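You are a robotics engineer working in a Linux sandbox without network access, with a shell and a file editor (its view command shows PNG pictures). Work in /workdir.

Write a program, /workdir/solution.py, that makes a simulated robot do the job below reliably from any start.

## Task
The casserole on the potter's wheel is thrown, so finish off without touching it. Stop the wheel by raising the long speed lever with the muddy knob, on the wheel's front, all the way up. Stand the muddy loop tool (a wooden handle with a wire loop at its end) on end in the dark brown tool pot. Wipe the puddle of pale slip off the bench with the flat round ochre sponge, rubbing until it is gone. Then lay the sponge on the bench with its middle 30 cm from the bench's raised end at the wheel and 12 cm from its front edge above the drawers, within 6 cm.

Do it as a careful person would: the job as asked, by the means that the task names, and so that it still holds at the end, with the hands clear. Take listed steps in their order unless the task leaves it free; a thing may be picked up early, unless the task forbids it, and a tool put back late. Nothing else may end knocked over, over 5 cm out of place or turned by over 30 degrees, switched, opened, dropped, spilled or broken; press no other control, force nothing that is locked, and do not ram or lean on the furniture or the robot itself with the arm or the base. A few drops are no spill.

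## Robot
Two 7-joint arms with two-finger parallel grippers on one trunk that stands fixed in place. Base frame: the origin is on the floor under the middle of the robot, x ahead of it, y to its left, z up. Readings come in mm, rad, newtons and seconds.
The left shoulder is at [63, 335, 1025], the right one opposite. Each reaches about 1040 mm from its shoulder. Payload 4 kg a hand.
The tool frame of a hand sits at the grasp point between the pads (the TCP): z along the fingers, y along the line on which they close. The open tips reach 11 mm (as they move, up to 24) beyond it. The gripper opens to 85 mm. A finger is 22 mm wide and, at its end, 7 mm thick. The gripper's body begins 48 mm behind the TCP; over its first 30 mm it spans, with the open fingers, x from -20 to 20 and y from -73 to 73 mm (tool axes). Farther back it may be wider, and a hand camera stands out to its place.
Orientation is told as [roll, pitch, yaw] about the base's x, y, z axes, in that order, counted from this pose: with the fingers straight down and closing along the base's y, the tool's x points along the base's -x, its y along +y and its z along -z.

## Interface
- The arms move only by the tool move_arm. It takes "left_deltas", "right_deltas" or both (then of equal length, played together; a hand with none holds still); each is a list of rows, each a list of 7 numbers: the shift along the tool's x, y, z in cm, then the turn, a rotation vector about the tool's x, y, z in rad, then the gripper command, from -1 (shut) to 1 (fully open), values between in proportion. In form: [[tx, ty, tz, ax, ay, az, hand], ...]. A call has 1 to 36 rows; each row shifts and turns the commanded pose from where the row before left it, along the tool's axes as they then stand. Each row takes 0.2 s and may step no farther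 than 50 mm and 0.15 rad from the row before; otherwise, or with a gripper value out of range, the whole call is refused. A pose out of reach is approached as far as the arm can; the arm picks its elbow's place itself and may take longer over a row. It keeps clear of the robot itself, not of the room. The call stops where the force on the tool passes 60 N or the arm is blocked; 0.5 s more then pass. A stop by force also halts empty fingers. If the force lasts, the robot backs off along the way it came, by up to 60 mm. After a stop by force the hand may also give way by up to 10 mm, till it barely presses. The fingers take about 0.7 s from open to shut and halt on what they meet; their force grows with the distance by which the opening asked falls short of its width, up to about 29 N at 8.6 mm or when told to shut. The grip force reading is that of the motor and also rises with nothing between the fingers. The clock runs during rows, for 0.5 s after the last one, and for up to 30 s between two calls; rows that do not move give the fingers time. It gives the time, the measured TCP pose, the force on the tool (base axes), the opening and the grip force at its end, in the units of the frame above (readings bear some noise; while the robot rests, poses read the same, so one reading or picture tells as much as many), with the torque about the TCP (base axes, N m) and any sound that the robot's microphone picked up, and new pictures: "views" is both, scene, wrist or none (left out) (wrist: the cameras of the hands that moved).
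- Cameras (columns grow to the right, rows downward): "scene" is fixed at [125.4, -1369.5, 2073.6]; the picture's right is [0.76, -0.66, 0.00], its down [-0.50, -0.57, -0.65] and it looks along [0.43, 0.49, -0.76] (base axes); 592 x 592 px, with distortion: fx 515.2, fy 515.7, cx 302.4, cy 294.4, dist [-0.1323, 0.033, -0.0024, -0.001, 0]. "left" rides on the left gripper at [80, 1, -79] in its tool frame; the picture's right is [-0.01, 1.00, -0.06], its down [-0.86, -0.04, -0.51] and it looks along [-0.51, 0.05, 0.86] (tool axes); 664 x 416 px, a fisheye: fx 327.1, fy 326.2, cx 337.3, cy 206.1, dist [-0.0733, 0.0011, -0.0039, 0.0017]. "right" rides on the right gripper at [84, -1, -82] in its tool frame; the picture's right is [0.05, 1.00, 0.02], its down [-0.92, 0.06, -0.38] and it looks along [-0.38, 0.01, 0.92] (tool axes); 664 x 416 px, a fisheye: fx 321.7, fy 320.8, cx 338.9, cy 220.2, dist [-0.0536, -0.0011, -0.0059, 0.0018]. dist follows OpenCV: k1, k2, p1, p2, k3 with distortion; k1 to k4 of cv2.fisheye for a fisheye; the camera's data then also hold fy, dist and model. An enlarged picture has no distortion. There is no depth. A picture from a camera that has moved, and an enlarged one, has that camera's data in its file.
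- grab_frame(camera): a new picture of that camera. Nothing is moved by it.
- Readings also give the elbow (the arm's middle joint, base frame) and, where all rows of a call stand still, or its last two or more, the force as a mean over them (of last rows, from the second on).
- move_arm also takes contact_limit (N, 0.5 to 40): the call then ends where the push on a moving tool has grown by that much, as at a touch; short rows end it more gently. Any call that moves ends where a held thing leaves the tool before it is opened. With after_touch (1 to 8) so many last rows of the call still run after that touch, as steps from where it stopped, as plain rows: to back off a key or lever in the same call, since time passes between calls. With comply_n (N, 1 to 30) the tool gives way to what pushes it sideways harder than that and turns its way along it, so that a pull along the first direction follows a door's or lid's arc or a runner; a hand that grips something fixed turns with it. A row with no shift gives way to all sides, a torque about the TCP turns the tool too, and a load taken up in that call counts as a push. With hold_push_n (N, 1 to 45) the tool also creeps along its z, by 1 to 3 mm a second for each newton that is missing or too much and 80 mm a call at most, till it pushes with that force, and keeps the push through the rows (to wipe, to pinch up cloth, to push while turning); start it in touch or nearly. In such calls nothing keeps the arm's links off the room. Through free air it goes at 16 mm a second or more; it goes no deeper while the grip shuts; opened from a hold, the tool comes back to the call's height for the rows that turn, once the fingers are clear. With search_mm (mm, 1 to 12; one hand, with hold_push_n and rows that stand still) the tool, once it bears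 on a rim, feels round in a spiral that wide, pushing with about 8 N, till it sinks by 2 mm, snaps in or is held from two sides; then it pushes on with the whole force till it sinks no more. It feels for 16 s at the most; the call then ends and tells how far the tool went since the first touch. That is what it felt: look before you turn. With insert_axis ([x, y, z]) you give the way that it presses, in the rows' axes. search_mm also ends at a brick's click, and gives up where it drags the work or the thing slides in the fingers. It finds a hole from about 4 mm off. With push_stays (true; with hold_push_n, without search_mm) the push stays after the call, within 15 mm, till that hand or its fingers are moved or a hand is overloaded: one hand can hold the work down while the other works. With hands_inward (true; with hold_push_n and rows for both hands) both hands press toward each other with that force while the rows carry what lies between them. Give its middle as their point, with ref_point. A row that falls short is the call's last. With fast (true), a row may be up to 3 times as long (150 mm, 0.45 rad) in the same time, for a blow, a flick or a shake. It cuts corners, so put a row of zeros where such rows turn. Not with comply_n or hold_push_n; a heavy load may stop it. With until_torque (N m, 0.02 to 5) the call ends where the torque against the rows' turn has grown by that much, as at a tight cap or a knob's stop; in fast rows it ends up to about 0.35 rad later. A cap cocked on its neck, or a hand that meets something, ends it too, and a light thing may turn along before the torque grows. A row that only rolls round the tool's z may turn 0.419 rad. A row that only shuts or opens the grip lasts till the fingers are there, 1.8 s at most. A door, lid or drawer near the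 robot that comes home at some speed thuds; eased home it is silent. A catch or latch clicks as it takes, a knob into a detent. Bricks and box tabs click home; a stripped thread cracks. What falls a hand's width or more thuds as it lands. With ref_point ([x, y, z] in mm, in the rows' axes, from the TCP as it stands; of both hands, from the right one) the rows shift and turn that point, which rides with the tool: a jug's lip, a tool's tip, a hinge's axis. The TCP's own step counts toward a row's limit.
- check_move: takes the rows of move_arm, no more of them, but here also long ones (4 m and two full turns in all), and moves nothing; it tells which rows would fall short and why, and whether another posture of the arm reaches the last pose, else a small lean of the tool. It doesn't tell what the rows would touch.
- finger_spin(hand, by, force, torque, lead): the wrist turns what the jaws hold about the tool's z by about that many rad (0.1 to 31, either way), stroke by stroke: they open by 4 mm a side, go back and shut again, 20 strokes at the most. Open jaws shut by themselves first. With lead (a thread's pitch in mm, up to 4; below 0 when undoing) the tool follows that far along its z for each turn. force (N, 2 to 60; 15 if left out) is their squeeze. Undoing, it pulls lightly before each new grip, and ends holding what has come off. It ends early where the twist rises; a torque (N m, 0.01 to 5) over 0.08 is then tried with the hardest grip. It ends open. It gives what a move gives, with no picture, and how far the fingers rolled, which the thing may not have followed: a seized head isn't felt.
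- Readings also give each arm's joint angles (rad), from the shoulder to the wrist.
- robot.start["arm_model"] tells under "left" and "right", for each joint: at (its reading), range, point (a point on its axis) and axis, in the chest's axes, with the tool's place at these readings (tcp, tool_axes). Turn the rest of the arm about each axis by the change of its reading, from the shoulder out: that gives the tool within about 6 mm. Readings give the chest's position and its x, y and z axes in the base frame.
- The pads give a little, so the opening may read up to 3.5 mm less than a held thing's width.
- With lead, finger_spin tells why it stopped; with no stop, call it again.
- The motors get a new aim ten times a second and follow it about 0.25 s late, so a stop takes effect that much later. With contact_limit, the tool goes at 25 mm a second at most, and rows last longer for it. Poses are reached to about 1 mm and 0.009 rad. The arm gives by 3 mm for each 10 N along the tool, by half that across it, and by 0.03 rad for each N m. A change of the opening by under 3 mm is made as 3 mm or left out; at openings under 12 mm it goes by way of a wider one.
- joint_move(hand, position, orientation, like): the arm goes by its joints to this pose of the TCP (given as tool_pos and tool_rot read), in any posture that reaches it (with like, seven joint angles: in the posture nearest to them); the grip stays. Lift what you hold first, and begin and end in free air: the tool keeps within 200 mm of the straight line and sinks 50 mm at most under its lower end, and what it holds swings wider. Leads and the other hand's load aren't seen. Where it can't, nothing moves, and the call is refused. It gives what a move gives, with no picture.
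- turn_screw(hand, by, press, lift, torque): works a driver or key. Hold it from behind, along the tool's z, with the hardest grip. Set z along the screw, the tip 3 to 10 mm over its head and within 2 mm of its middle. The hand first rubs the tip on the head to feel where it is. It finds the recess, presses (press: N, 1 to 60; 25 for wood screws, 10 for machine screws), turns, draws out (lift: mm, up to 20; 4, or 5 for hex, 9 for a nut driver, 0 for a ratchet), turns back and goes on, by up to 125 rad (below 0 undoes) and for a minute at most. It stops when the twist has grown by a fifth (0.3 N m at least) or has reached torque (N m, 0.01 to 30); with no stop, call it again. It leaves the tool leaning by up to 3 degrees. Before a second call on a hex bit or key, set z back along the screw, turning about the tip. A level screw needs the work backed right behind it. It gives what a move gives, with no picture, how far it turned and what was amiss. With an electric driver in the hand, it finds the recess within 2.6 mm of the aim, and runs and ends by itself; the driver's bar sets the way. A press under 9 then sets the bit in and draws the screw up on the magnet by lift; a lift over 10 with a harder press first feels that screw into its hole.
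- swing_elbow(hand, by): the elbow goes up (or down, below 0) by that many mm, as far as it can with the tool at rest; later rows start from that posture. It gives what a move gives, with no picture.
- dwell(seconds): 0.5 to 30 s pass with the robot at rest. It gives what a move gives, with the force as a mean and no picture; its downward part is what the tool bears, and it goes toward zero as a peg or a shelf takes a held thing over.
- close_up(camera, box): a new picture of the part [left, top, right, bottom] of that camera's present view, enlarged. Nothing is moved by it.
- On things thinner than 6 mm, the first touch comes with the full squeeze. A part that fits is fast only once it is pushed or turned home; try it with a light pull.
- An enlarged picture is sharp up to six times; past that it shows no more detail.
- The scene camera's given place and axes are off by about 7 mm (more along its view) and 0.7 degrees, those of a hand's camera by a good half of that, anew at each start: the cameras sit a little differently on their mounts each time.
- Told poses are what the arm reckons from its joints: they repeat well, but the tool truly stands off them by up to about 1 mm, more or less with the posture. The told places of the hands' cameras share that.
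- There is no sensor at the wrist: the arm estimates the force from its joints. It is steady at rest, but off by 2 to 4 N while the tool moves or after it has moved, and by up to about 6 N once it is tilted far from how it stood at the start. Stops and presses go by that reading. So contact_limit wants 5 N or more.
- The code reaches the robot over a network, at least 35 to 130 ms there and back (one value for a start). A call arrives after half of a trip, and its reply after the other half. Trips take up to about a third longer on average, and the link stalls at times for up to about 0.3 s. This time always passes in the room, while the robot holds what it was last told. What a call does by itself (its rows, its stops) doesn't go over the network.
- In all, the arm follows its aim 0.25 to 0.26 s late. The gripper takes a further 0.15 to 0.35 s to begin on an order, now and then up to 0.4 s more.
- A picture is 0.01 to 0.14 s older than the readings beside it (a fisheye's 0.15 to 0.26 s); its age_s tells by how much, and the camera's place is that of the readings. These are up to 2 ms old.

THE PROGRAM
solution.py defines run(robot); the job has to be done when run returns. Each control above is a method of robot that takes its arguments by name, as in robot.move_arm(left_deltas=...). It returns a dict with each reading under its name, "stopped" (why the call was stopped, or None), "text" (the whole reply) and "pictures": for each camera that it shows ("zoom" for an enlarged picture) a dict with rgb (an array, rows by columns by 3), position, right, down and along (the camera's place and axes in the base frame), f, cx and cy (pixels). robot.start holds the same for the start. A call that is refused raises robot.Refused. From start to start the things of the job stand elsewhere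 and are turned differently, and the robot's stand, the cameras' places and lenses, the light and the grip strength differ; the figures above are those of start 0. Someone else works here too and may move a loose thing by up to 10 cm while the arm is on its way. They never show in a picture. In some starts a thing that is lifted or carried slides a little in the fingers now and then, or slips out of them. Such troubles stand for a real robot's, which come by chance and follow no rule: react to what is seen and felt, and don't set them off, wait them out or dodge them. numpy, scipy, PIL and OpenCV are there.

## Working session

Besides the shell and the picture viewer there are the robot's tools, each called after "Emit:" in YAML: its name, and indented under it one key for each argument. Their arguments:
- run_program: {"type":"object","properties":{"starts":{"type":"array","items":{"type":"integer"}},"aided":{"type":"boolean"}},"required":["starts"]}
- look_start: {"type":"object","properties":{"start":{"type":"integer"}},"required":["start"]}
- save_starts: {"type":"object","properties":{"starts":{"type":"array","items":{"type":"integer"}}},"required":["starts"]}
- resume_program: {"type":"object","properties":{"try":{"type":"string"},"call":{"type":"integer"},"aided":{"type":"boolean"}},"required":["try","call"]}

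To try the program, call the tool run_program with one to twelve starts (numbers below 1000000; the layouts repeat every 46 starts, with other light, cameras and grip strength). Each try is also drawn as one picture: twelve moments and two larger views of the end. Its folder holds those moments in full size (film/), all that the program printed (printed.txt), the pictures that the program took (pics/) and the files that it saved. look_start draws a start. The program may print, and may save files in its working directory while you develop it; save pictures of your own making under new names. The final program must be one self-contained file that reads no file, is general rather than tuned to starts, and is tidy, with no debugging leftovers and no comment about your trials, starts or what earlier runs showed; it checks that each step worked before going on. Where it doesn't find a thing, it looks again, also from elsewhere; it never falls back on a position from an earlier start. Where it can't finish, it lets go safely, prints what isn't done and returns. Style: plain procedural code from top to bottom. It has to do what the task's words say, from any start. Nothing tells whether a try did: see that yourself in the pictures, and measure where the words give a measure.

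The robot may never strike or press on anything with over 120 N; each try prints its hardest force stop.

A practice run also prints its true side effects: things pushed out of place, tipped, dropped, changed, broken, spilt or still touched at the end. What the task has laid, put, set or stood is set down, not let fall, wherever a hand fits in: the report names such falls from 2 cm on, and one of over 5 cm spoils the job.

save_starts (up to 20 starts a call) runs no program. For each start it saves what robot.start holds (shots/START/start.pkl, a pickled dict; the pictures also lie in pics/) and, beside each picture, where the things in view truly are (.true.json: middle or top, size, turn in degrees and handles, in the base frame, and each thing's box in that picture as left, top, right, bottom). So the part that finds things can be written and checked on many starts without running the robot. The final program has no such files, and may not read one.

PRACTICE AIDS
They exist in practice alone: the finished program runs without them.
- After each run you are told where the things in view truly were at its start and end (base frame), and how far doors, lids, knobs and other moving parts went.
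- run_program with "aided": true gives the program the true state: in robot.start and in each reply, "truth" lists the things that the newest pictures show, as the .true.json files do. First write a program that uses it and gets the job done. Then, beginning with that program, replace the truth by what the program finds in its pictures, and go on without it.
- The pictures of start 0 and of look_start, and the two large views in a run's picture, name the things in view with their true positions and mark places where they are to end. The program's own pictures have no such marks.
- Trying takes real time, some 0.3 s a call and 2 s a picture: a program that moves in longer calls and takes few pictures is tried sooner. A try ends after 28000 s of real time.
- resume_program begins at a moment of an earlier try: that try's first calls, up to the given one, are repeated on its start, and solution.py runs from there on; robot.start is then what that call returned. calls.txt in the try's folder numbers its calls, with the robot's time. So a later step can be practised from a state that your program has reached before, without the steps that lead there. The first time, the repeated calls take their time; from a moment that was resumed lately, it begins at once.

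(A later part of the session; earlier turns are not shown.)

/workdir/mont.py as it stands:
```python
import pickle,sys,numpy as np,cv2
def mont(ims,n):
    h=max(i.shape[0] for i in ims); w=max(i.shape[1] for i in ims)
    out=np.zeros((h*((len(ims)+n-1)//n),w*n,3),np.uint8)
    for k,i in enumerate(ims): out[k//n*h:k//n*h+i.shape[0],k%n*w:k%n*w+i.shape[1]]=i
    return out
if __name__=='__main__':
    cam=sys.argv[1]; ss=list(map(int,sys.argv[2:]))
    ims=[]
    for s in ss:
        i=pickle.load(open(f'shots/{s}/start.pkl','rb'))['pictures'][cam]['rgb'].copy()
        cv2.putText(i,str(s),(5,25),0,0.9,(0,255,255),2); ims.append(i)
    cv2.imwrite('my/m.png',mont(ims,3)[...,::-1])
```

```bash
cd /workdir && ls && cat src/a_head.py src/b_move.py
```

```text
build.sh
ed.py
geo.py
head0.py
kt.py
mock.py
mockall.sh
mont.py
my
pics
pm.py
runs
shots
solution.py
src
start0
tab.py
tab2.py
"""Finish off at the potter's wheel: stop it, put the loop tool away, wipe the bench.

Lengths are in mm and angles in rad. Once the bench is found, all places are in its frame: the
origin is the front corner of its top at the raised end, x runs from the front edge to the wall,
y along the front edge toward the wheel, z up. A pose is a 4 x 4 matrix. The dict `job` holds
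the robot, its last readings and what has been found so far.
"""
from itertools import product

import cv2
import numpy as np
from scipy import ndimage
from scipy.optimize import least_squares
from scipy.spatial.transform import Rotation

HANDS = ("left", "right")
X, Y, Z = np.eye(3)
DEG = np.pi / 180
FINGERS_DOWN = np.diag([-1.0, 1.0, -1.0])
OPEN = 85.0
WRIST_TO_TCP, ARM_LENGTH = 310.0, 735.0
REST = np.array([-1.23, 0.0, 0.0, 1.8, -0.68, 1.57, 1.97])

# Sizes of the things.
ROD_RADIUS, KNOB_RADIUS, KNOB_FROM, KNOB_TO = 6.5, 17.0, 160.0, 215.0
LEVER_UP = 32.3 * DEG
TOOL_LENGTH, HANDLE_LENGTH, HANDLE_RADIUS = 130.0, 81.0, 7.5
POT_RADIUS, POT_WALL, POT_HEIGHT, POT_FLOOR = 42.0, 5.0, 115.0, 10.0
SPONGE_RADIUS, SPONGE_HEIGHT = 43.0, 25.0
SPONGE_GOAL = np.array([120.0, -300.0])

# The build of the work place: it tells where to look and what to keep clear of.
BENCH_HEIGHT = 715.0
LIP_WIDTH, LIP_HEIGHT = 26.0, 7.0
TRAY_FRONT, TRAY_TOP = 258.0, -32.0
WHEEL_FRONT = np.array([238.0, 250.0, -155.0])
KEEP_OUT = np.array([
    [[0, -2000, -800], [900, 0, 0]],           # bench
    [[-40, -2000, -800], [0, -80, -90]],       # drawer handles
    [[0, -26, 0], [450, 0, 7]],                # raised end
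    [[272, -26, 0], [318, 0, 20]],             # clay on the raised end
    [[256, 0, -110], [700, 475, -28]],         # splash tray
    [[272, 0, -800], [700, 465, -100]],        # wheel housing
    [[320, 100, -100], [620, 400, 165]],       # casserole
    [[330, -2000, 0], [900, -268, 95]],        # low things at the back of the bench
    [[405, -268, 0], [900, 0, 40]],
    [[240, -2000, 0], [900, -480, 25]],
    [[510, -2000, 0], [900, 70, 270]],         # tall things at the wall
], float)
TRUNK = np.array([[[-200, -445, 690], [175, 445, 745]], [[-100, -100, 0], [100, 100, 700]]], float)


class Unfinished(Exception):
    """A step of the job could not be done."""
# ---------------------------------------------------------------- poses

def shift(v):
    T = np.eye(4)
    T[:len(v), 3] = v
    return T


def turn(axis, angle):
    T = np.eye(4)
    T[:3, :3] = Rotation.from_rotvec(axis * angle).as_matrix()
    return T


def apply(T, points):
    return np.asarray(points, float) @ T[:3, :3].T + T[:3, 3]


def norm(v):
    return np.linalg.norm(v, axis=-1)


def unit(v):
    return v / norm(v)[..., None]


def facing(heading, tilt):
    """Fingers leaning from straight down toward the heading, the camera on that side."""
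    return turn(Z, heading) @ turn(Y, -tilt) @ turn(X, np.pi)


def tip_reach(width):
    """How far the finger tips reach beyond the TCP at this opening."""
    return np.sqrt(57.15 ** 2 - (width / 2 - 6.2) ** 2) - 33.15


def hand_balls(width):
    """The hand as balls in the tool frame: x, y, z, radius, clearance wanted."""
    tip, half = tip_reach(width), width / 2
    side = np.array([
        [7.5, half + 3.5, tip - 3.5, 3.5, 2], [-7.5, half + 3.5, tip - 3.5, 3.5, 2],
        [0, half + 6, tip - 18, 10, 4], [0, half + 6, tip - 32, 11, 4],
        [0, half + 7, tip - 46, 14, 5], [0, half + 20, tip - 50, 13, 6],
        [0, half / 2 + 38, -55, 14, 8], [0, 57, -78, 14, 8],
        [0, half / 2 + 8, -48, 19, 8], [0, 22, -72, 21, 10], [58, 28, -153, 24, 15]])
    middle = [[0, 0, z, 41, 20] for z in (-125, -160, -200, -245)]
    middle += [[-42, 0, -98, 17, 10], [82, 0, -100, 21, 15], [55, 0, -115, 12, 15]]
    return np.vstack([side, side * [1, -1, 1, 1, 1], middle])


def lowest_tip(T, width):
    tips = hand_balls(width)
    tips = tips[tips[:, 3] < 4]
    return (apply(T, tips[:, :3])[:, 2] - tips[:, 3]).min()


def tips_at(place, attitude, width, height):
    """The pose with the pads' ends over a place and their lowest corner at this height."""
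    T = shift(place) @ attitude @ shift([0, 0, 8 - tip_reach(width)])
    return shift([0, 0, height - lowest_tip(T, width)]) @ T


def raised(T, height):
    """The pose moved straight up to this height, unless it is higher already."""
    return shift([0, 0, max(0.0, height - T[2, 3])]) @ T


# ---------------------------------------------------------------- arm model

def arm_chain(job, hand, q):
    """Tool poses, joint axes and joint points for rows of joint angles."""
    model = job["robot"].start["arm_model"][hand]
    chest = shift(job["now"]["chest position"])
    chest[:3, :3] = np.transpose(job["now"]["chest axes"])
    T = np.tile(np.linalg.inv(job["bench"]) @ chest, (len(q), 1, 1))
    axes, points = [], []
    for axis, point, angle in zip(np.array(model["axis"]), np.array(model["point"]),
                                  (q - model["at"]).T):
        axes.append(T[:, :3, :3] @ axis)
        points.append(T[:, :3, :3] @ point + T[:, :3, 3])
        joint = np.tile(np.eye(4), (len(q), 1, 1))
        joint[:, :3, :3] = Rotation.from_rotvec(np.outer(angle, axis)).as_matrix()
        joint[:, :3, 3] = point - joint[:, :3, :3] @ point
        T = T @ joint
    tool = shift(model["tcp"])
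    tool[:3, :3] = np.transpose(model["tool_axes"])
    return T @ tool, np.stack(axes, 1), np.stack(points, 1)


def pose_gap(A, B):
    """Shift and rotation vector that lead from poses A to poses B."""
    spin = Rotation.from_matrix(B[..., :3, :3] @ np.swapaxes(A[..., :3, :3], -1, -2))
    return B[..., :3, 3] - A[..., :3, 3], spin.as_rotvec()


def between(A, B, part):
    way, spin = pose_gap(A, B)
    T = A.copy()
    T[..., :3, :3] = Rotation.from_rotvec(spin * part).as_matrix() @ A[..., :3, :3]
    T[..., :3, 3] += way * part
    return T


def solve(job, hand, q, goals, rounds):
    """Damped least-squares steps of the joints toward the goal poses."""
    for _ in range(rounds):
        T, axes, points = arm_chain(job, hand, q)
        way, spin = pose_gap(T, goals)
        Jt = np.concatenate([np.cross(axes, T[:, None, :3, 3] - points) / 1000, axes], 2)
        gap = np.concatenate([way / 1000, spin], 1)[..., None]
        step = (Jt @ np.linalg.solve(np.swapaxes(Jt, 1, 2) @ Jt + 2e-4 * np.eye(6), gap))[..., 0]
        q = q + step / np.maximum(1, np.abs(step).max(1, keepdims=True) / 0.6)
    return q


def box_distance(boxes, points):
    beyond = np.maximum(boxes[:, 0] - points[..., None, :], points[..., None, :] - boxes[:, 1])
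    return norm(np.maximum(beyond, 0)).min(-1)


def free_space(job, points):
    """Distance from points to the furniture, the trunk and the wall of the pot."""
    free = np.minimum(box_distance(KEEP_OUT, points),
                      box_distance(TRUNK, apply(job["bench"], points)))
    if job["pot"] is not None:
        out = norm(points[..., :2] - job["pot"]) - POT_RADIUS
        top = POT_FLOOR + TOOL_LENGTH
        if not job["pot_filled"]:
            out, top = np.maximum(out, -out - POT_WALL), POT_HEIGHT
        free = np.minimum(free, np.hypot(np.maximum(out, 0), np.maximum(points[..., 2] - top, 0)))
    return free


def crowding(job, T, balls):
    """0 where the hand has the clearance it wants, 1 where it touches."""
    centres = balls[:, :3] @ np.swapaxes(T[..., :3, :3], -1, -2) + T[..., None, :3, 3]
    return np.maximum(0, 1 - ((free_space(job, centres) - balls[:, 3]) / balls[:, 4]).min(-1))


def strain(job, hand, q, balls, goals=None):
    """0 for an easy posture, 1 or more at a collision, a joint's end or a missed goal."""
    T, _, points = arm_chain(job, hand, q)
    part = np.linspace(0, 1, 6)[:, None]
    forearm = points[:, 3:4] * (1 - part) + points[:, 5:6] * part
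    low, high = np.transpose(job["robot"].start["arm_model"][hand]["range"])
    wrist = points[:, 5:6] * (1 - part) + T[:, None, :3, 3] * part
    other = arm_chain(job, HANDS[1 - HANDS.index(hand)], REST[None])[0][0]
    apart = norm(np.concatenate([forearm, wrist], 1) - apply(other, -70 * Z)).min(1)
    worst = [crowding(job, T, balls), 1 - (free_space(job, forearm).min(1) - 65) / 50,
             1 - (np.minimum(q - low, high - q).min(1) - 0.05) / 0.3, 1 - (apart - 190) / 60]
    if goals is not None:
        way, spin = pose_gap(T, goals)
        worst.append(norm(way) / 4 + norm(spin) / 0.03 - 0.25)
    return np.max(worst, 0)


def follow(job, hand, q, goals, balls, steps):
    """Play straight moves through: the last posture, the worst strain, the joints' travel."""
    start = arm_chain(job, hand, q)[0]
    worst = travel = np.zeros(len(q))
    for part in np.arange(1, steps + 1) / steps:
        aim, before = between(start, goals, part), q
        q = solve(job, hand, q, aim, 3)
        worst = np.maximum(worst, strain(job, hand, q, balls, aim))
        travel = travel + np.abs(q - before).max(1)
    way, spin = pose_gap(start, goals)
    whirl = travel / (0.3 + norm(way) / 100 + 2 * norm(spin))
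    return q, np.maximum(worst, 2 * whirl - 1.3), travel


def swing(job, hand, q, goals, balls):
    """The same for moves by the joints, which may not stray far from the straight line."""
    first, last = arm_chain(job, hand, q)[0][:, :3, 3], arm_chain(job, hand, goals)[0][:, :3, 3]
    worst = np.zeros(len(q))
    for part in np.arange(1, 11) / 10:
        posture = q + (goals - q) * part
        at = arm_chain(job, hand, posture)[0][:, :3, 3]
        sunk = np.minimum(first[:, 2], last[:, 2]) - at[:, 2]
        astray = norm(first + (last - first) * part - at)
        worst = np.max([worst, strain(job, hand, posture, balls), sunk / 20 - 1.2,
                        astray / 50 - 3], 0)
    return goals, worst, np.abs(goals - q).max(1)


def stretch(job, hand, T):
    """0 where the wrist is within easy reach of the shoulder, 1 at arm's length."""
    shoulder = arm_chain(job, hand, REST[None])[2][0, 1]
    far = norm(T[..., :3, 3] - WRIST_TO_TCP * T[..., :3, 2] - shoulder)
    return np.maximum(0, np.maximum(1 - (ARM_LENGTH - 2 - far) / 30, (320 - far) / 55))


def plan(job, hand, routes, costs, width):
    """Ways for this hand to play one of the routes: (cost, hand, route's index, posture).

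    The posture is that to swing into by the joints, or None to go there in a straight line.
    """
    balls = hand_balls(width)
    on_the_way = np.vstack([hand_balls(job["width"][hand]), job["load"]])
    rough = np.maximum(stretch(job, hand, routes), crowding(job, routes, balls)).max(1)
    costs = costs + 3 * rough ** 2
    picks = [i for i in np.argsort(costs) if rough[i] < 1][:70]
    if not picks:
        return []
    routes, now = routes[picks], np.tile(job["now"][hand + "_joint angles"], (len(picks), 1))
    ways = []
    for seed in [None, *product((-0.7, 0.0, 0.7), (1.0, -1.0))]:
        if seed is None:
            first, worst, travel = follow(job, hand, now, routes[:, 0], on_the_way, 14)
        else:
            q = np.tile([0, 0.8, seed[0], 1.5, 0, seed[1], 0], (len(picks), 1))
            q = (solve(job, hand, q, routes[:, 0], 18) + np.pi) % (2 * np.pi) - np.pi
            first, worst, travel = swing(job, hand, now, q, on_the_way)
            worst = np.maximum(worst, strain(job, hand, q, on_the_way, routes[:, 0]))
            travel = travel + 1.5
        q = first
        for leg in range(1, routes.shape[1]):
            q, more, _ = follow(job, hand, q, routes[:, leg], balls, 4)
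            worst = np.maximum(worst, more)
        total = costs[picks] + 4 * worst ** 2 + 0.15 * travel + 0.2 * first[:, 2] ** 2
        ways += [(total[k], hand, picks[k], None if seed is None else first[k])
                 for k in np.flatnonzero(worst < 1)]
    return ways


# ---------------------------------------------------------------- moving

def pose(job, hand):
    T = shift(job["now"][hand + "_tool_pos"])
    T[:3, :3] = Rotation.from_euler("xyz", job["now"][hand + "_tool_rot"]).as_matrix() @ FINGERS_DOWN
    return np.linalg.inv(job["bench"]) @ T


def opening(job, hand):
    return job["now"][hand + "_gripper_width"]


def play(job, hand, rows, **options):
    """Play rows of move_arm; tell why they were stopped, or None."""
    for first in range(0, len(rows), 36):
        part = {hand + "_deltas": np.array(rows[first:first + 36], float).tolist()}
        job["now"] = job["robot"].move_arm(**part, **options)
        if job["now"]["stopped"]:
            return job["now"]["stopped"]
    return None


def move(job, hand, poses, step=40.0, **options):
    """Go through the poses in straight lines, `step` mm a row."""
    rows, last = [], pose(job, hand)
    for goal in poses:
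        way, spin = pose_gap(last, goal)
        count, start = int(max(norm(way) / step, norm(spin) / 0.13)) + 1, last
        for k in range(1, count + 1):
            T = between(start, goal, k / count)
            way, spin = pose_gap(np.eye(4), np.linalg.inv(last) @ T)
            rows.append([*way / 10, *spin, 2 * job["width"][hand] / OPEN - 1])
            last = T
    return play(job, hand, rows, **options)


def set_fingers(job, hand, width):
    job["width"][hand] = width
    play(job, hand, [[0, 0, 0, 0, 0, 0, 2 * width / OPEN - 1]] * 2)


def ease_fingers(job, hand, width):
    """Change the opening slowly, and move the hand so that the tips keep their depth."""
    widths = np.linspace(job["width"][hand], width, 6)
    job["width"][hand] = width
    rows = [[0, 0, (tip_reach(a) - tip_reach(b)) / 10, 0, 0, 0, 2 * b / OPEN - 1]
            for a, b in zip(widths, [*widths[1:], width])]
    play(job, hand, rows + rows[-1:])


def swing_to(job, hand, T, posture):
    T = job["bench"] @ T
    angles = Rotation.from_matrix(T[:3, :3] @ FINGERS_DOWN).as_euler("xyz")
    job["now"] = job["robot"].joint_move(hand=hand, position=T[:3, 3].tolist(),
                                         orientation=angles.tolist(),
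                                         like=[float(a) for a in posture])


def rest(job, hand):
    """Bring an arm up beside the trunk, from where its camera looks over the work place."""
    T = arm_chain(job, hand, REST[None])[0][0]
    for _ in range(3):
        try:
            swing_to(job, hand, T, REST)
            break
        except job["robot"].Refused:
            here = pose(job, hand)
            move(job, hand, [raised(between(here, T, 0.4), min(T[2, 3], here[2, 3] + 200))])
    if job["busy"] == hand:
        job["busy"] = None


def approach(job, what, routes, costs, width, hands=HANDS):
    """Choose a hand and one of the routes, and go to its first pose: (hand, route's index).

    The costs are one list for all hands or a list for each hand.
    """
    routes, ways = np.array(routes), []
    for hand, own in zip(hands, np.broadcast_to(costs, (len(hands), len(routes)))):
        change = 0.0 if job["busy"] in (hand, None) else 0.4
        across = apply(job["bench"], routes[0, -1, :3, 3])[1] * (1 if hand == "right" else -1)
        ways += plan(job, hand, routes, own + change + max(0, across) / 400, width)
    for _, hand, index, posture in sorted(ways, key=lambda way: way[0])[:12]:
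        if job["busy"] not in (hand, None):
            rest(job, job["busy"])
        job["busy"] = hand
        try:
            if posture is None:
                move(job, hand, [routes[index, 0]])
            else:
                swing_to(job, hand, routes[index, 0], posture)
        except job["robot"].Refused:
            continue
        return hand, index
    raise Unfinished("no arm reaches " + what)
```

```bash
cd /workdir && cat src/c_see.py src/d_job.py src/z_debug.py build.sh
```

```text
# ---------------------------------------------------------------- seeing (aided)

def picture(job, hand):
    reply = job["robot"].grab_frame(camera=hand)
    job["truth"] = {**job.get("truth", {}), **{t["name"]: t for t in reply["truth"]}}
    job["pic"] = reply["pictures"][hand]
    return job["pic"]

def zoom(job, hand, point, size):
    c = job["pic"]
    Q = (apply(job["bench"], point) - c["position"]) @ np.array([c["right"], c["down"], c["along"]]).T
    r = np.hypot(Q[0], Q[1]); t = np.arctan2(r, Q[2])
    u, v = c["cx"] + c["f"] * t * Q[0] / r, c["cy"] + c["f"] * t * Q[1] / r
    h = size * c["f"] / norm(Q)
    job["robot"].close_up(camera=hand, box=[int(max(0, u - h)), int(max(0, v - h)), int(min(663, u + h)), int(min(415, v + h))])

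def true(job, name):
    return job["truth"][name]

def local(job, p):
    return apply(np.linalg.inv(job["bench"]), p)

def find_bench(job, views):
    job["truth"] = {t["name"]: t for t in job["robot"].start["truth"]}
    b = np.array(true(job, "pottery bench")["top"]); d = np.array(true(job, "wheel speed lever")["pivot"]) - b
    return shift(b) @ turn(Z, np.arctan2(d[1], d[0]) - np.arctan2(823, -112.5)) @ shift([-350, 680, 0])

def find_lever(job, views):
    t = true(job, "wheel speed lever")
    return local(job, t["pivot"]), LEVER_UP - t["now"] * DEG

def find_tool(job, view):
    t = true(job, "muddy loop tool")
    yaw = t["yaw"] * DEG - np.arctan2(job["bench"][1, 0], job["bench"][0, 0])
    return local(job, t["centre"])[:2] - 65 * np.array([np.cos(yaw), np.sin(yaw)]), yaw

def find_pot(job, view):
    return local(job, true(job, "brown tool pot")["centre"])[:2]

def find_sponge(job, view):
    return local(job, true(job, "muddy round sponge")["centre"])[:2]

def find_puddle(job, view):
    g = np.stack(np.meshgrid(np.arange(150, 300, 4.), np.arange(-260, -80, 4.)), -1).reshape(-1, 2)
    return g[(np.abs((g - [226, -171]) / [54, 72]) ** 2.5).sum(1) < 1]
# ---------------------------------------------------------------- looking

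def look_at(job, what, place, distance, hands=HANDS, aim=18 * DEG):
    """Hold a hand's camera over a place, as nearly overhead as is easy: (hand, picture)."""
    sight = shift(-np.array([82 - distance * np.sin(aim), 0, distance * np.cos(aim) - 82]))
    choices = list(product(np.arange(-90, 91, 15) * DEG, np.array([-8, 0, 10, 20, 30, 40]) * DEG))
    routes = [[shift(place) @ facing(heading, slant + aim) @ sight] for heading, slant in choices]
    costs = [2 * abs(slant) + 0.2 * abs(heading) for heading, slant in choices]
    hand, _ = approach(job, what, routes, costs, OPEN, hands)
    return hand, picture(job, hand)


def locate_bench(job):
    for hand in HANDS:
        rest(job, hand)
    views = [picture(job, hand) for hand in HANDS]
    job["bench"] = find_bench(job, views)


def feel_bench(job, hand, place):
    width = job["width"][hand] = 36.0
    choices = list(product(np.arange(-90, 91, 15) * DEG, np.array([0, 10, 20, 30]) * DEG))
    downs = [tips_at(place, facing(*choice), width, 12) for choice in choices]
    routes = [[raised(T, 170), T] for T in downs]
    hand, index = approach(job, "the bench", routes, [2 * tilt for _, tilt in choices], width, [hand])
    move(job, hand, [downs[index]])
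    idle = job["now"][hand + "_contact_force"][2]
    stopped = move(job, hand, [shift(-24 * Z) @ downs[index]], step=1.5, contact_limit=7)
    push = job["now"][hand + "_contact_force"][2] - idle
    print("touch", stopped, lowest_tip(pose(job, hand), opening(job, hand)), push, choices[index])
    move(job, hand, [routes[index][0]])


# ---------------------------------------------------------------- the lever

def under_knob(pivot, angle, dip, skew, below=0.0, back=0.0):
    """The pose with the sides of the nearly shut fingers under the knob."""
    knob = shift(pivot) @ turn(X, angle) @ shift([0, (KNOB_FROM + KNOB_TO) / 2, 0])
    return knob @ facing(0, np.pi / 2 - dip) @ turn(X, skew) @ shift([-KNOB_RADIUS - 11 - below, 0, -2 - back])


def raise_lever(job):
    pivot, angle = find_lever(job, None)
    choices = list(product(np.array([15, 25, 35, 45]) * DEG, np.arange(-50, 51, 10) * DEG))
    routes = [[shift([-40, 0, 130]) @ under_knob(pivot, angle, dip + 15 * DEG, skew, 0, 110),
               under_knob(pivot, angle, dip, skew, 12, 65), under_knob(pivot, angle, dip, skew, 12),
               under_knob(pivot, LEVER_UP + 4 * DEG, dip, skew), under_knob(pivot, LEVER_UP, dip, skew, 12, 65)]
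              for dip, skew in choices]
    costs = [2 * abs(dip - 22 * DEG) + skew ** 2 for dip, skew in choices]
    hand, index = approach(job, "the lever", routes, costs, 14)
    dip, skew = choices[index]
    print("lever", hand, dip / DEG, skew / DEG)
    picture(job, hand)
    job["width"][hand] = 14
    move(job, hand, [routes[index][1]])
    picture(job, hand)
    move(job, hand, [routes[index][2]], step=15)
    move(job, hand, [under_knob(pivot, a, dip, skew) for a in np.linspace(angle, LEVER_UP - 6 * DEG, 4)], step=7)
    print(job["now"][hand + "_contact_force"])
    print(move(job, hand, [under_knob(pivot, LEVER_UP + a * DEG, dip, skew) for a in (0, 7)], step=3, contact_limit=13), job["now"][hand + "_contact_force"])
    move(job, hand, [under_knob(pivot, LEVER_UP, dip, skew, 12), routes[index][4]], step=15)
    picture(job, hand)
    print("lever now", true(job, "wheel speed lever")["now"])
    job["width"][hand] = OPEN
    move(job, hand, [routes[index][0]])
    picture(job, hand)


# ---------------------------------------------------------------- the loop tool

def tool_grip(butt, yaw, tilt, cant, width):
    place = butt + (17 + 14 * tilt) * np.array([np.cos(yaw), np.sin(yaw)])
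    attitude = turn(Z, yaw) @ turn(X, cant) @ facing(np.pi, -tilt)
    return tips_at(place, attitude, width, 2.0)


def stand_tool(job):
    hand, view = look_at(job, "the bench", [130, -260, 0], 340)
    job["pot"] = find_pot(job, view)
    butt, yaw = find_tool(job, view)
    zoom(job, hand, [*(butt + 40 * np.array([np.cos(yaw), np.sin(yaw)])), 0], 110)
    feel_bench(job, hand, np.array([70, -100]))
    width = 36.0
    choices = list(product(np.array([-8, 0, 8, 16, 24, 32]) * DEG, np.array([0, -6, 6, -12, 12]) * DEG))
    grips = [tool_grip(butt, yaw, tilt, cant, width) for tilt, cant in choices]
    costs = [2 * abs(tilt - 24 * DEG) + 6 * abs(cant) for tilt, cant in choices]
    hand, index = approach(job, "the loop tool", [[raised(T, 130), T] for T in grips], costs, width)
    print("tool", hand, np.array(choices[index]) / DEG)
    job["width"][hand] = width
    for height in (30, 0):
        view = picture(job, hand)
        butt, yaw = find_tool(job, view)
        print("tool at", butt, yaw)
        grip = tool_grip(butt, yaw, *choices[index], width)
        move(job, hand, [shift(height * Z) @ grip], step=25 if height else 10)
    set_fingers(job, hand, 0)
    print("tool width", opening(job, hand), job["now"][hand + "_contact_force"], lowest_tip(pose(job, hand), opening(job, hand)))
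    lying = shift([*butt, HANDLE_RADIUS]) @ turn(Z, yaw)
    held = np.linalg.inv(pose(job, hand)) @ lying
    print(move(job, hand, [raised(grip, 190)], step=25))
    picture(job, hand)
    report_held(job, hand, held)
    job["load"] = np.array([[*apply(held, s * X), 10, 12] for s in (60, 90, 120)])
    choices = list(product(np.arange(-180, 180, 15) * DEG, np.array([0, 7, 14]) * DEG, (0, 5, 10)))
    def in_pot(heading, lean, gap):
        foot = shift([*job["pot"], POT_FLOOR + gap]) @ turn(Z, heading) @ shift(45 * lean * X) @ turn(Y, np.pi / 2 - lean)
        return foot @ shift(-TOOL_LENGTH * X) @ np.linalg.inv(held)
    routes = [[in_pot(h, l, 170), in_pot(h, l, g)] for h, l, g in choices]
    hand, index = approach(job, "the pot", routes, [0.15 * g + abs(l - 7 * DEG) for _, l, g in choices], 15, [hand])
    heading, lean, gap = choices[index]
    print("pot", heading / DEG, lean / DEG, gap, job["now"]["stopped"])
    for height in (120, 60, gap):
        view = picture(job, hand)
        report_held(job, hand, held)
        job["pot"] = find_pot(job, view)
        print(move(job, hand, [in_pot(heading, lean, height)], step=15 if height > 20 else 8), job["now"][hand + "_contact_force"])
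    picture(job, hand)
    report_held(job, hand, held)
    set_fingers(job, hand, 30)
    job["load"] = np.zeros((0, 5))
    T = pose(job, hand) @ shift(-45 * Z)
    move(job, hand, [T], step=10)
    job["width"][hand] = OPEN
    move(job, hand, [shift(90 * Z) @ T])
    job["pot_filled"] = True
    hand, view = look_at(job, "the pot", [*job["pot"], POT_HEIGHT], 250, [hand])
    print(true(job, "muddy loop tool"), true(job, "brown tool pot"))


def report_held(job, hand, held):
    t = true(job, "muddy loop tool")
    print("  held centre", apply(np.linalg.inv(pose(job, hand) @ held), local(job, t["centre"])).round(1), t["tilt"], t["foot_top_z"], opening(job, hand))


# ---------------------------------------------------------------- the sponge

SQUEEZED = 52.0


def report_sponge(job, hand):
    t = true(job, "muddy round sponge")
    print("  sponge", local(job, t["centre"]).round(), "in hand", apply(np.linalg.inv(pose(job, hand)), local(job, t["centre"])).round(1), "z", [c[2] - job["bench"][2, 3] for c in t["corners"]], t["top_z"] - job["bench"][2, 3], opening(job, hand), job["now"][hand + "_gripper_force"], job["now"][hand + "_contact_force"], "tips %.1f" % lowest_tip(pose(job, hand), opening(job, hand)))


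def strokes(job, puddle, attitude):
    """Strokes to and fro over the puddle that keep the hand clear: (poses, share left out)."""
    T = tips_at([0, 0], attitude, SQUEEZED, 3.0)
    near, far = puddle[:, 0].min(), puddle[:, 0].max()
    inset = min(10.0, (far - near) / 2)
    poses, missed = [], np.ones(len(puddle), bool)
    for x in np.linspace(far - inset, near + inset, int(np.ceil((far - near - 2 * inset) / 24)) + 1):
        across = puddle[np.abs(puddle[:, 0] - x) < 20, 1]
        if len(across) == 0:
            continue
        middle, half = (across.max() + across.min()) / 2, max(15.0, np.ptp(across) / 2 - 8)
        places = np.array([[x, y] for y in np.linspace(middle + half, middle - half, 25)])
        lane = np.array([shift(place) @ T for place in places])
        fine = crowding(job, lane, hand_balls(SQUEEZED)) < 0.4
        if fine.any():
            poses += list(lane[fine][[0, -1] if len(poses) % 4 == 0 else [-1, 0]])
            off = puddle[:, None] - places[fine]
            sideways = off @ T[:2, 1]
            missed &= (norm(off) ** 2 + 1.2 * sideways ** 2).min(1) > 30 ** 2
    return np.array(poses or [shift(puddle.mean(0)) @ T] * 2), missed.mean()


def wipe(job):
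    hand, view = look_at(job, "the puddle", [250, -150, 0], 300)
    puddle = find_puddle(job, view)
    sponge = find_sponge(job, view)
    headings, tilts = np.arange(-120, 121, 10) * DEG, np.arange(0, 61, 6) * DEG
    toil = {}
    for tilt in tilts:
        wipes = [strokes(job, puddle[::5], facing(heading, tilt)) for heading in headings[::2]]
        for hand in HANDS:
            toil[hand, tilt] = min(100 * missed + 3 * stretch(job, hand, poses).max() ** 2 for poses, missed in wipes)
    choices = list(product(headings, tilts))
    grips = [tips_at(sponge, facing(*choice), OPEN, 8) for choice in choices]
    costs = [[3 * tilt + toil[hand, tilt] for _, tilt in choices] for hand in HANDS]
    hand, index = approach(job, "the sponge", [[raised(T, 140), T] for T in grips], costs, OPEN)
    heading, tilt = choices[index]
    print("sponge", hand, heading / DEG, tilt / DEG)
    for height in (35, 8):
        view = picture(job, hand)
        sponge = find_sponge(job, view)
        print(move(job, hand, [tips_at(sponge, facing(heading, tilt), OPEN, height)], step=25 if height > 20 else 5))
    picture(job, hand); report_sponge(job, hand)
    ease_fingers(job, hand, SQUEEZED)
    print(job["now"][hand + "_gripper_force"], job["now"][hand + "_contact_force"])
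    print(move(job, hand, [raised(pose(job, hand), 80)], step=20))
    picture(job, hand); report_sponge(job, hand)
    paths, costs = zip(*[strokes(job, puddle, facing(heading, tilt)) for heading in headings])
    costs = 100 * np.array(costs)
    routes = [[raised(path[0], 70), path[0], path[1], path[-2], path[-1]] for path in paths]
    hand, index = approach(job, "the puddle", routes, costs, SQUEEZED, [hand])
    print("wipe", headings[index] / DEG, costs[index])
    print(move(job, hand, paths[index][:1], step=15), job["now"][hand + "_contact_force"])
    print(move(job, hand, paths[index], step=16))
    picture(job, hand); report_sponge(job, hand)
    print(move(job, hand, [raised(pose(job, hand), 150)]))
    look_at(job, "the puddle", [*puddle.mean(0), 0], 270, [hand], aim=6 * DEG)
    report_sponge(job, hand)
    choices = list(product(headings, [(0, 0), (-15, 0), (-12, 12), (-25, 10)]))
    downs = [tips_at(SPONGE_GOAL + off, facing(heading, tilt), SQUEEZED, 5) for heading, off in choices]
    hand, index = approach(job, "the sponge's place", [[raised(T, 150), T] for T in downs], [norm(off) / 20 for _, off in choices], OPEN, [hand])
    print("lay", choices[index])
    print(move(job, hand, [downs[index]], step=25))
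    ease_fingers(job, hand, OPEN)
    picture(job, hand); report_sponge(job, hand)
    move(job, hand, [shift(25 * Z) @ pose(job, hand)], step=5)
    picture(job, hand); report_sponge(job, hand)
    move(job, hand, [raised(pose(job, hand), 180)])
    picture(job, hand); report_sponge(job, hand)


def run(robot):
    job = {"robot": robot, "now": robot.start, "bench": np.eye(4), "busy": None, "pot": None,
           "pot_filled": False, "width": dict.fromkeys(HANDS, OPEN), "load": np.zeros((0, 5))}
    locate_bench(job)
    raise_lever(job)
    stand_tool(job)
    wipe(job)
# ---- development logging
_run = run
def run(robot):
    import pickle, sys, time
    np.set_printoptions(precision=1, suppress=True, linewidth=200)
    log = []
    def keep(name, kw, r):
        r2 = {k: v for k, v in r.items() if k != "pictures"}
        r2["pictures"] = {c: {**p, "rgb": cv2.imencode(".png", p["rgb"])[1]} for c, p in r["pictures"].items()}
        f, names, bench = sys._getframe(2), [], None
        while f:
            names.append(f.f_code.co_name)
            if bench is None and "job" in f.f_locals: bench = f.f_locals["job"]["bench"].copy()
            f = f.f_back
        log.append({"call": name, "kw": kw, "reply": r2, "stack": names, "bench": bench})
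    class Spy:
        start, Refused = robot.start, robot.Refused
        def __getattr__(self, name):
            def call(**kw):
                try:
                    r = getattr(robot, name)(**kw)
                except robot.Refused as e:
                    print("   REFUSED", name, e); log.append({"call": name, "kw": kw, "reply": {"pictures": {}}, "stack": [], "bench": None}); raise
                keep(name, kw, r)
                odd = [l for l in r["text"].split("\n") if not l.startswith(("left_", "right_", "chest", "time_s", "left joints", "right joints", "stops so", "taken")) and "of its own" not in l]
                if odd: print("   #%d t=%s %s" % (len(log) - 1, r.get("time_s"), name), " | ".join(odd)[:230])
                return r
            return call
    keep("start", {}, robot.start)
    t = time.process_time()
    try:
        _run(Spy())
    finally:
        pickle.dump(log, open("log.pkl", "wb"))
        print("cpu %.1f" % (time.process_time() - t))


_run2 = run
def run(robot):
    import contextlib, io
    text = io.StringIO()
    try:
        with contextlib.redirect_stdout(text):
            _run2(robot)
    finally:
        open("out.txt", "w").write(text.getvalue())
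        print("\n".join(l for l in text.getvalue().split("\n") if l.startswith(("Not", "Done", "The "))))
#!/bin/bash
# build.sh [final]
cd /workdir
python - "$@" <<'P'
import sys
final=len(sys.argv)>1
parts=['a_head','b_move','c_see','d_job']+([] if final else ['z_debug'])
t='\n\n'.join(open(f'src/{p}.py').read() for p in parts)
if final: t=''.join(l for l in t.splitlines(True) if not l.rstrip().endswith('#dbg'))
open('solution.py','w').write(t)
P
```

```bash
cd /workdir && cat geo.py tab2.py pm.py ed.py; ls runs; ls runs/008_start1 runs/008_start1/pics
```

```text
import numpy as np,cv2,json,pickle
from tab2 import truth,frame
from mont import mont
np.set_printoptions(precision=1,suppress=True,linewidth=200)
def project(c,P):
    Q=(np.asarray(P,float)-c['position'])@np.array([c['right'],c['down'],c['along']]).T
    x,y,z=Q[...,0],Q[...,1],Q[...,2]
    m=c.get('model'); k=c.get('dist')
    if m=='fisheye':
        r=np.hypot(x,y)+1e-9; t=np.arctan2(r,z); t2=t*t
        s=t*(1+t2*(k[0]+t2*(k[1]+t2*(k[2]+t2*k[3]))))/r
        u,v=x*s,y*s
    else:
        z=np.maximum(z,1e-3);u,v=x/z,y/z
        if m=='radial':
            r2=u*u+v*v; s=1+r2*(k[0]+r2*(k[1]+r2*k[4]))
            u,v=u*s+2*k[2]*u*v+k[3]*(r2+2*u*u),v*s+k[2]*(r2+2*v*v)+2*k[3]*u*v
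    return np.stack([c['cx']+c['f']*u,c['cy']+c.get('fy',c['f'])*v],-1)
def ray(c,uv):
    uv=np.asarray(uv,float)
    u=(uv[...,0]-c['cx'])/c['f'];v=(uv[...,1]-c['cy'])/c.get('fy',c['f'])
    m=c.get('model'); k=c.get('dist')
    if m=='fisheye':
        d=np.hypot(u,v)+1e-9;t=d.copy()
        for _ in range(12):
            t2=t*t;t=d/(1+t2*(k[0]+t2*(k[1]+t2*(k[2]+t2*k[3]))))
        q=np.stack([u/d*np.sin(t),v/d*np.sin(t),np.cos(t)],-1)
    else:
        if m=='radial':
            a,b=u,v
            for _ in range(12):
                r2=u*u+v*v; s=1+r2*(k[0]+r2*(k[1]+r2*k[4]))
                u,v=(a-2*k[2]*u*v-k[3]*(r2+2*u*u))/s,(b-k[2]*(r2+2*v*v)-2*k[3]*u*v)/s
        q=np.stack([u,v,np.ones_like(u)],-1);q/=np.linalg.norm(q,axis=-1,keepdims=True)
    return q@np.array([c['right'],c['down'],c['along']])
def bench(s):
    b,a=frame(truth(s))
    R=np.array([[np.cos(a),-np.sin(a),0],[np.sin(a),np.cos(a),0],[0,0,1]])
    return b+R@[-350,680,0],R
def inb(c,B):
    o,R=B;c=dict(c)
    c['position']=R.T@(c['position']-o)
    for k in('right','down','along'):c[k]=R.T@c[k]
    return c
def ortho(c,x0,x1,y0,y1,z=0,res=1,grid=50):
    X,Y=np.meshgrid(np.arange(x0,x1,res),np.arange(y0,y1,res),indexing='ij')
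    uv=project(c,np.stack([X,Y,X*0+z],-1)).astype(np.float32)
    im=cv2.remap(c['rgb'],uv[...,0],uv[...,1],cv2.INTER_CUBIC)
    if grid:
        for x in range(int(np.ceil(x0/grid))*grid,x1,grid):
            for y in range(int(np.ceil(y0/grid))*grid,y1,grid):
                cv2.drawMarker(im,(int((y-y0)/res),int((x-x0)/res)),(0,0,255),0,5)
            cv2.putText(im,str(x),(0,int((x-x0)/res)),0,0.4,(0,0,255))
        for y in range(int(np.ceil(y0/grid))*grid,y1,grid): cv2.putText(im,str(y),(int((y-y0)/res),10),0,0.4,(0,0,255))
    return im
def tri(*obs):
    A=np.zeros((3,3));b=np.zeros(3)
    for c,uv in obs:
        d=ray(c,uv);M=np.eye(3)-np.outer(d,d);A+=M;b+=M@c['position']
    return np.linalg.solve(A,b)
def save(im,n='my/m.png'): cv2.imwrite(n,im[...,::-1])
import json,glob,pickle,sys,numpy as np
np.set_printoptions(precision=0,suppress=True,linewidth=200)
def truth(s):
    th={}
    for c in ['scene','left','right']:
        for t in json.load(open(f'shots/{s}/pics/000_{c}.true.json'))['things']: th[t['name']]=t
    return th
def frame(th):
    b=np.array(th['pottery bench']['top']); p=np.array(th['wheel speed lever']['pivot'])
    d=p-b
    a=np.arctan2(d[1],d[0])-np.arctan2(823,-112.5)
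    return b,a
if __name__=='__main__':
  for s in sorted(int(p.split('/')[1]) for p in glob.glob('shots/*')):
    th=truth(s)
    if 'wheel speed lever' not in th: print(s,'no lever'); continue
    b,a=frame(th)
    R=np.array([[np.cos(a),np.sin(a),0],[-np.sin(a),np.cos(a),0],[0,0,1]])
    f=lambda p:R@(np.array(p)-b)
    L=th['wheel speed lever']
    print(s,'%.1f %.0f'%(np.degrees(a),th['pottery bench']['yaw']+90),b,'piv',f(L['pivot']),'h',f(L['handles'][0]),*[(n[6:10],f(th[n]['centre']),round(th[n].get('yaw',0)-np.degrees(a))) for n in ['muddy loop tool','brown tool pot','muddy round sponge'] if n in th])
import sys,glob,cv2,os
from mont import mont
d=sys.argv[1]; sc=float(sys.argv[2]); n=int(sys.argv[3])
fs=[f for p in sys.argv[4:] for f in sorted(glob.glob(f'runs/{d}*/pics/{p}*.png'))]
ims=[]
for f in fs:
    i=cv2.resize(cv2.imread(f),None,fx=sc,fy=sc,interpolation=cv2.INTER_AREA); cv2.putText(i,os.path.basename(f)[:-4],(3,15),0,.5,(255,255,0)); ims.append(i)
cv2.imwrite('my/m.png',mont(ims,n))
def sub(f,a,b,n=1):
    p='/workdir/src/'+f+'.py';t=open(p).read()
    assert t.count(a)>=1 and (n==0 or t.count(a)==n),(t.count(a),a)
    open(p,'w').write(t.replace(a,b))
def between(f,a,b,new):
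    p='/workdir/src/'+f+'.py';t=open(p).read()
    i=t.index(a);j=t.index(b,i+1) if b else len(t)
    open(p,'w').write(t[:i]+new+t[j:])
002_start1
004_start1
005_start7
006_start3
007_start7
008_start1
008_start17
008_start18
008_start24
008_start3
008_start30
008_start5
008_start9
runs/008_start1:
calls.txt
film
film.png
log.pkl
out.txt
pics
printed.txt
solution.py

runs/008_start1/pics:
000_left.json
000_left.png
000_right.json
000_right.png
000_scene.json
000_scene.png
004_left.json
004_left.png
005_right.json
005_right.png
008_left.json
008_left.png
010_left.json
010_left.png
016_left.json
016_left.png
019_left.json
019_left.png
023_right.json
023_right.png
024_zoom.json
024_zoom.png
035_left.json
035_left.png
037_left.json
037_left.png
042_left.json
042_left.png
044_left.json
044_left.png
047_left.json
047_left.png
049_left.json
049_left.png
051_left.json
051_left.png
058_left.json
058_left.png
060_left.json
060_left.png
064_right.json
064_right.png
066_right.json
066_right.png
069_right.json
069_right.png
073_right.json
073_right.png
079_right.json
079_right.png
083_right.json
083_right.png
087_right.json
087_right.png
090_right.json
090_right.png
092_right.json
092_right.png
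```

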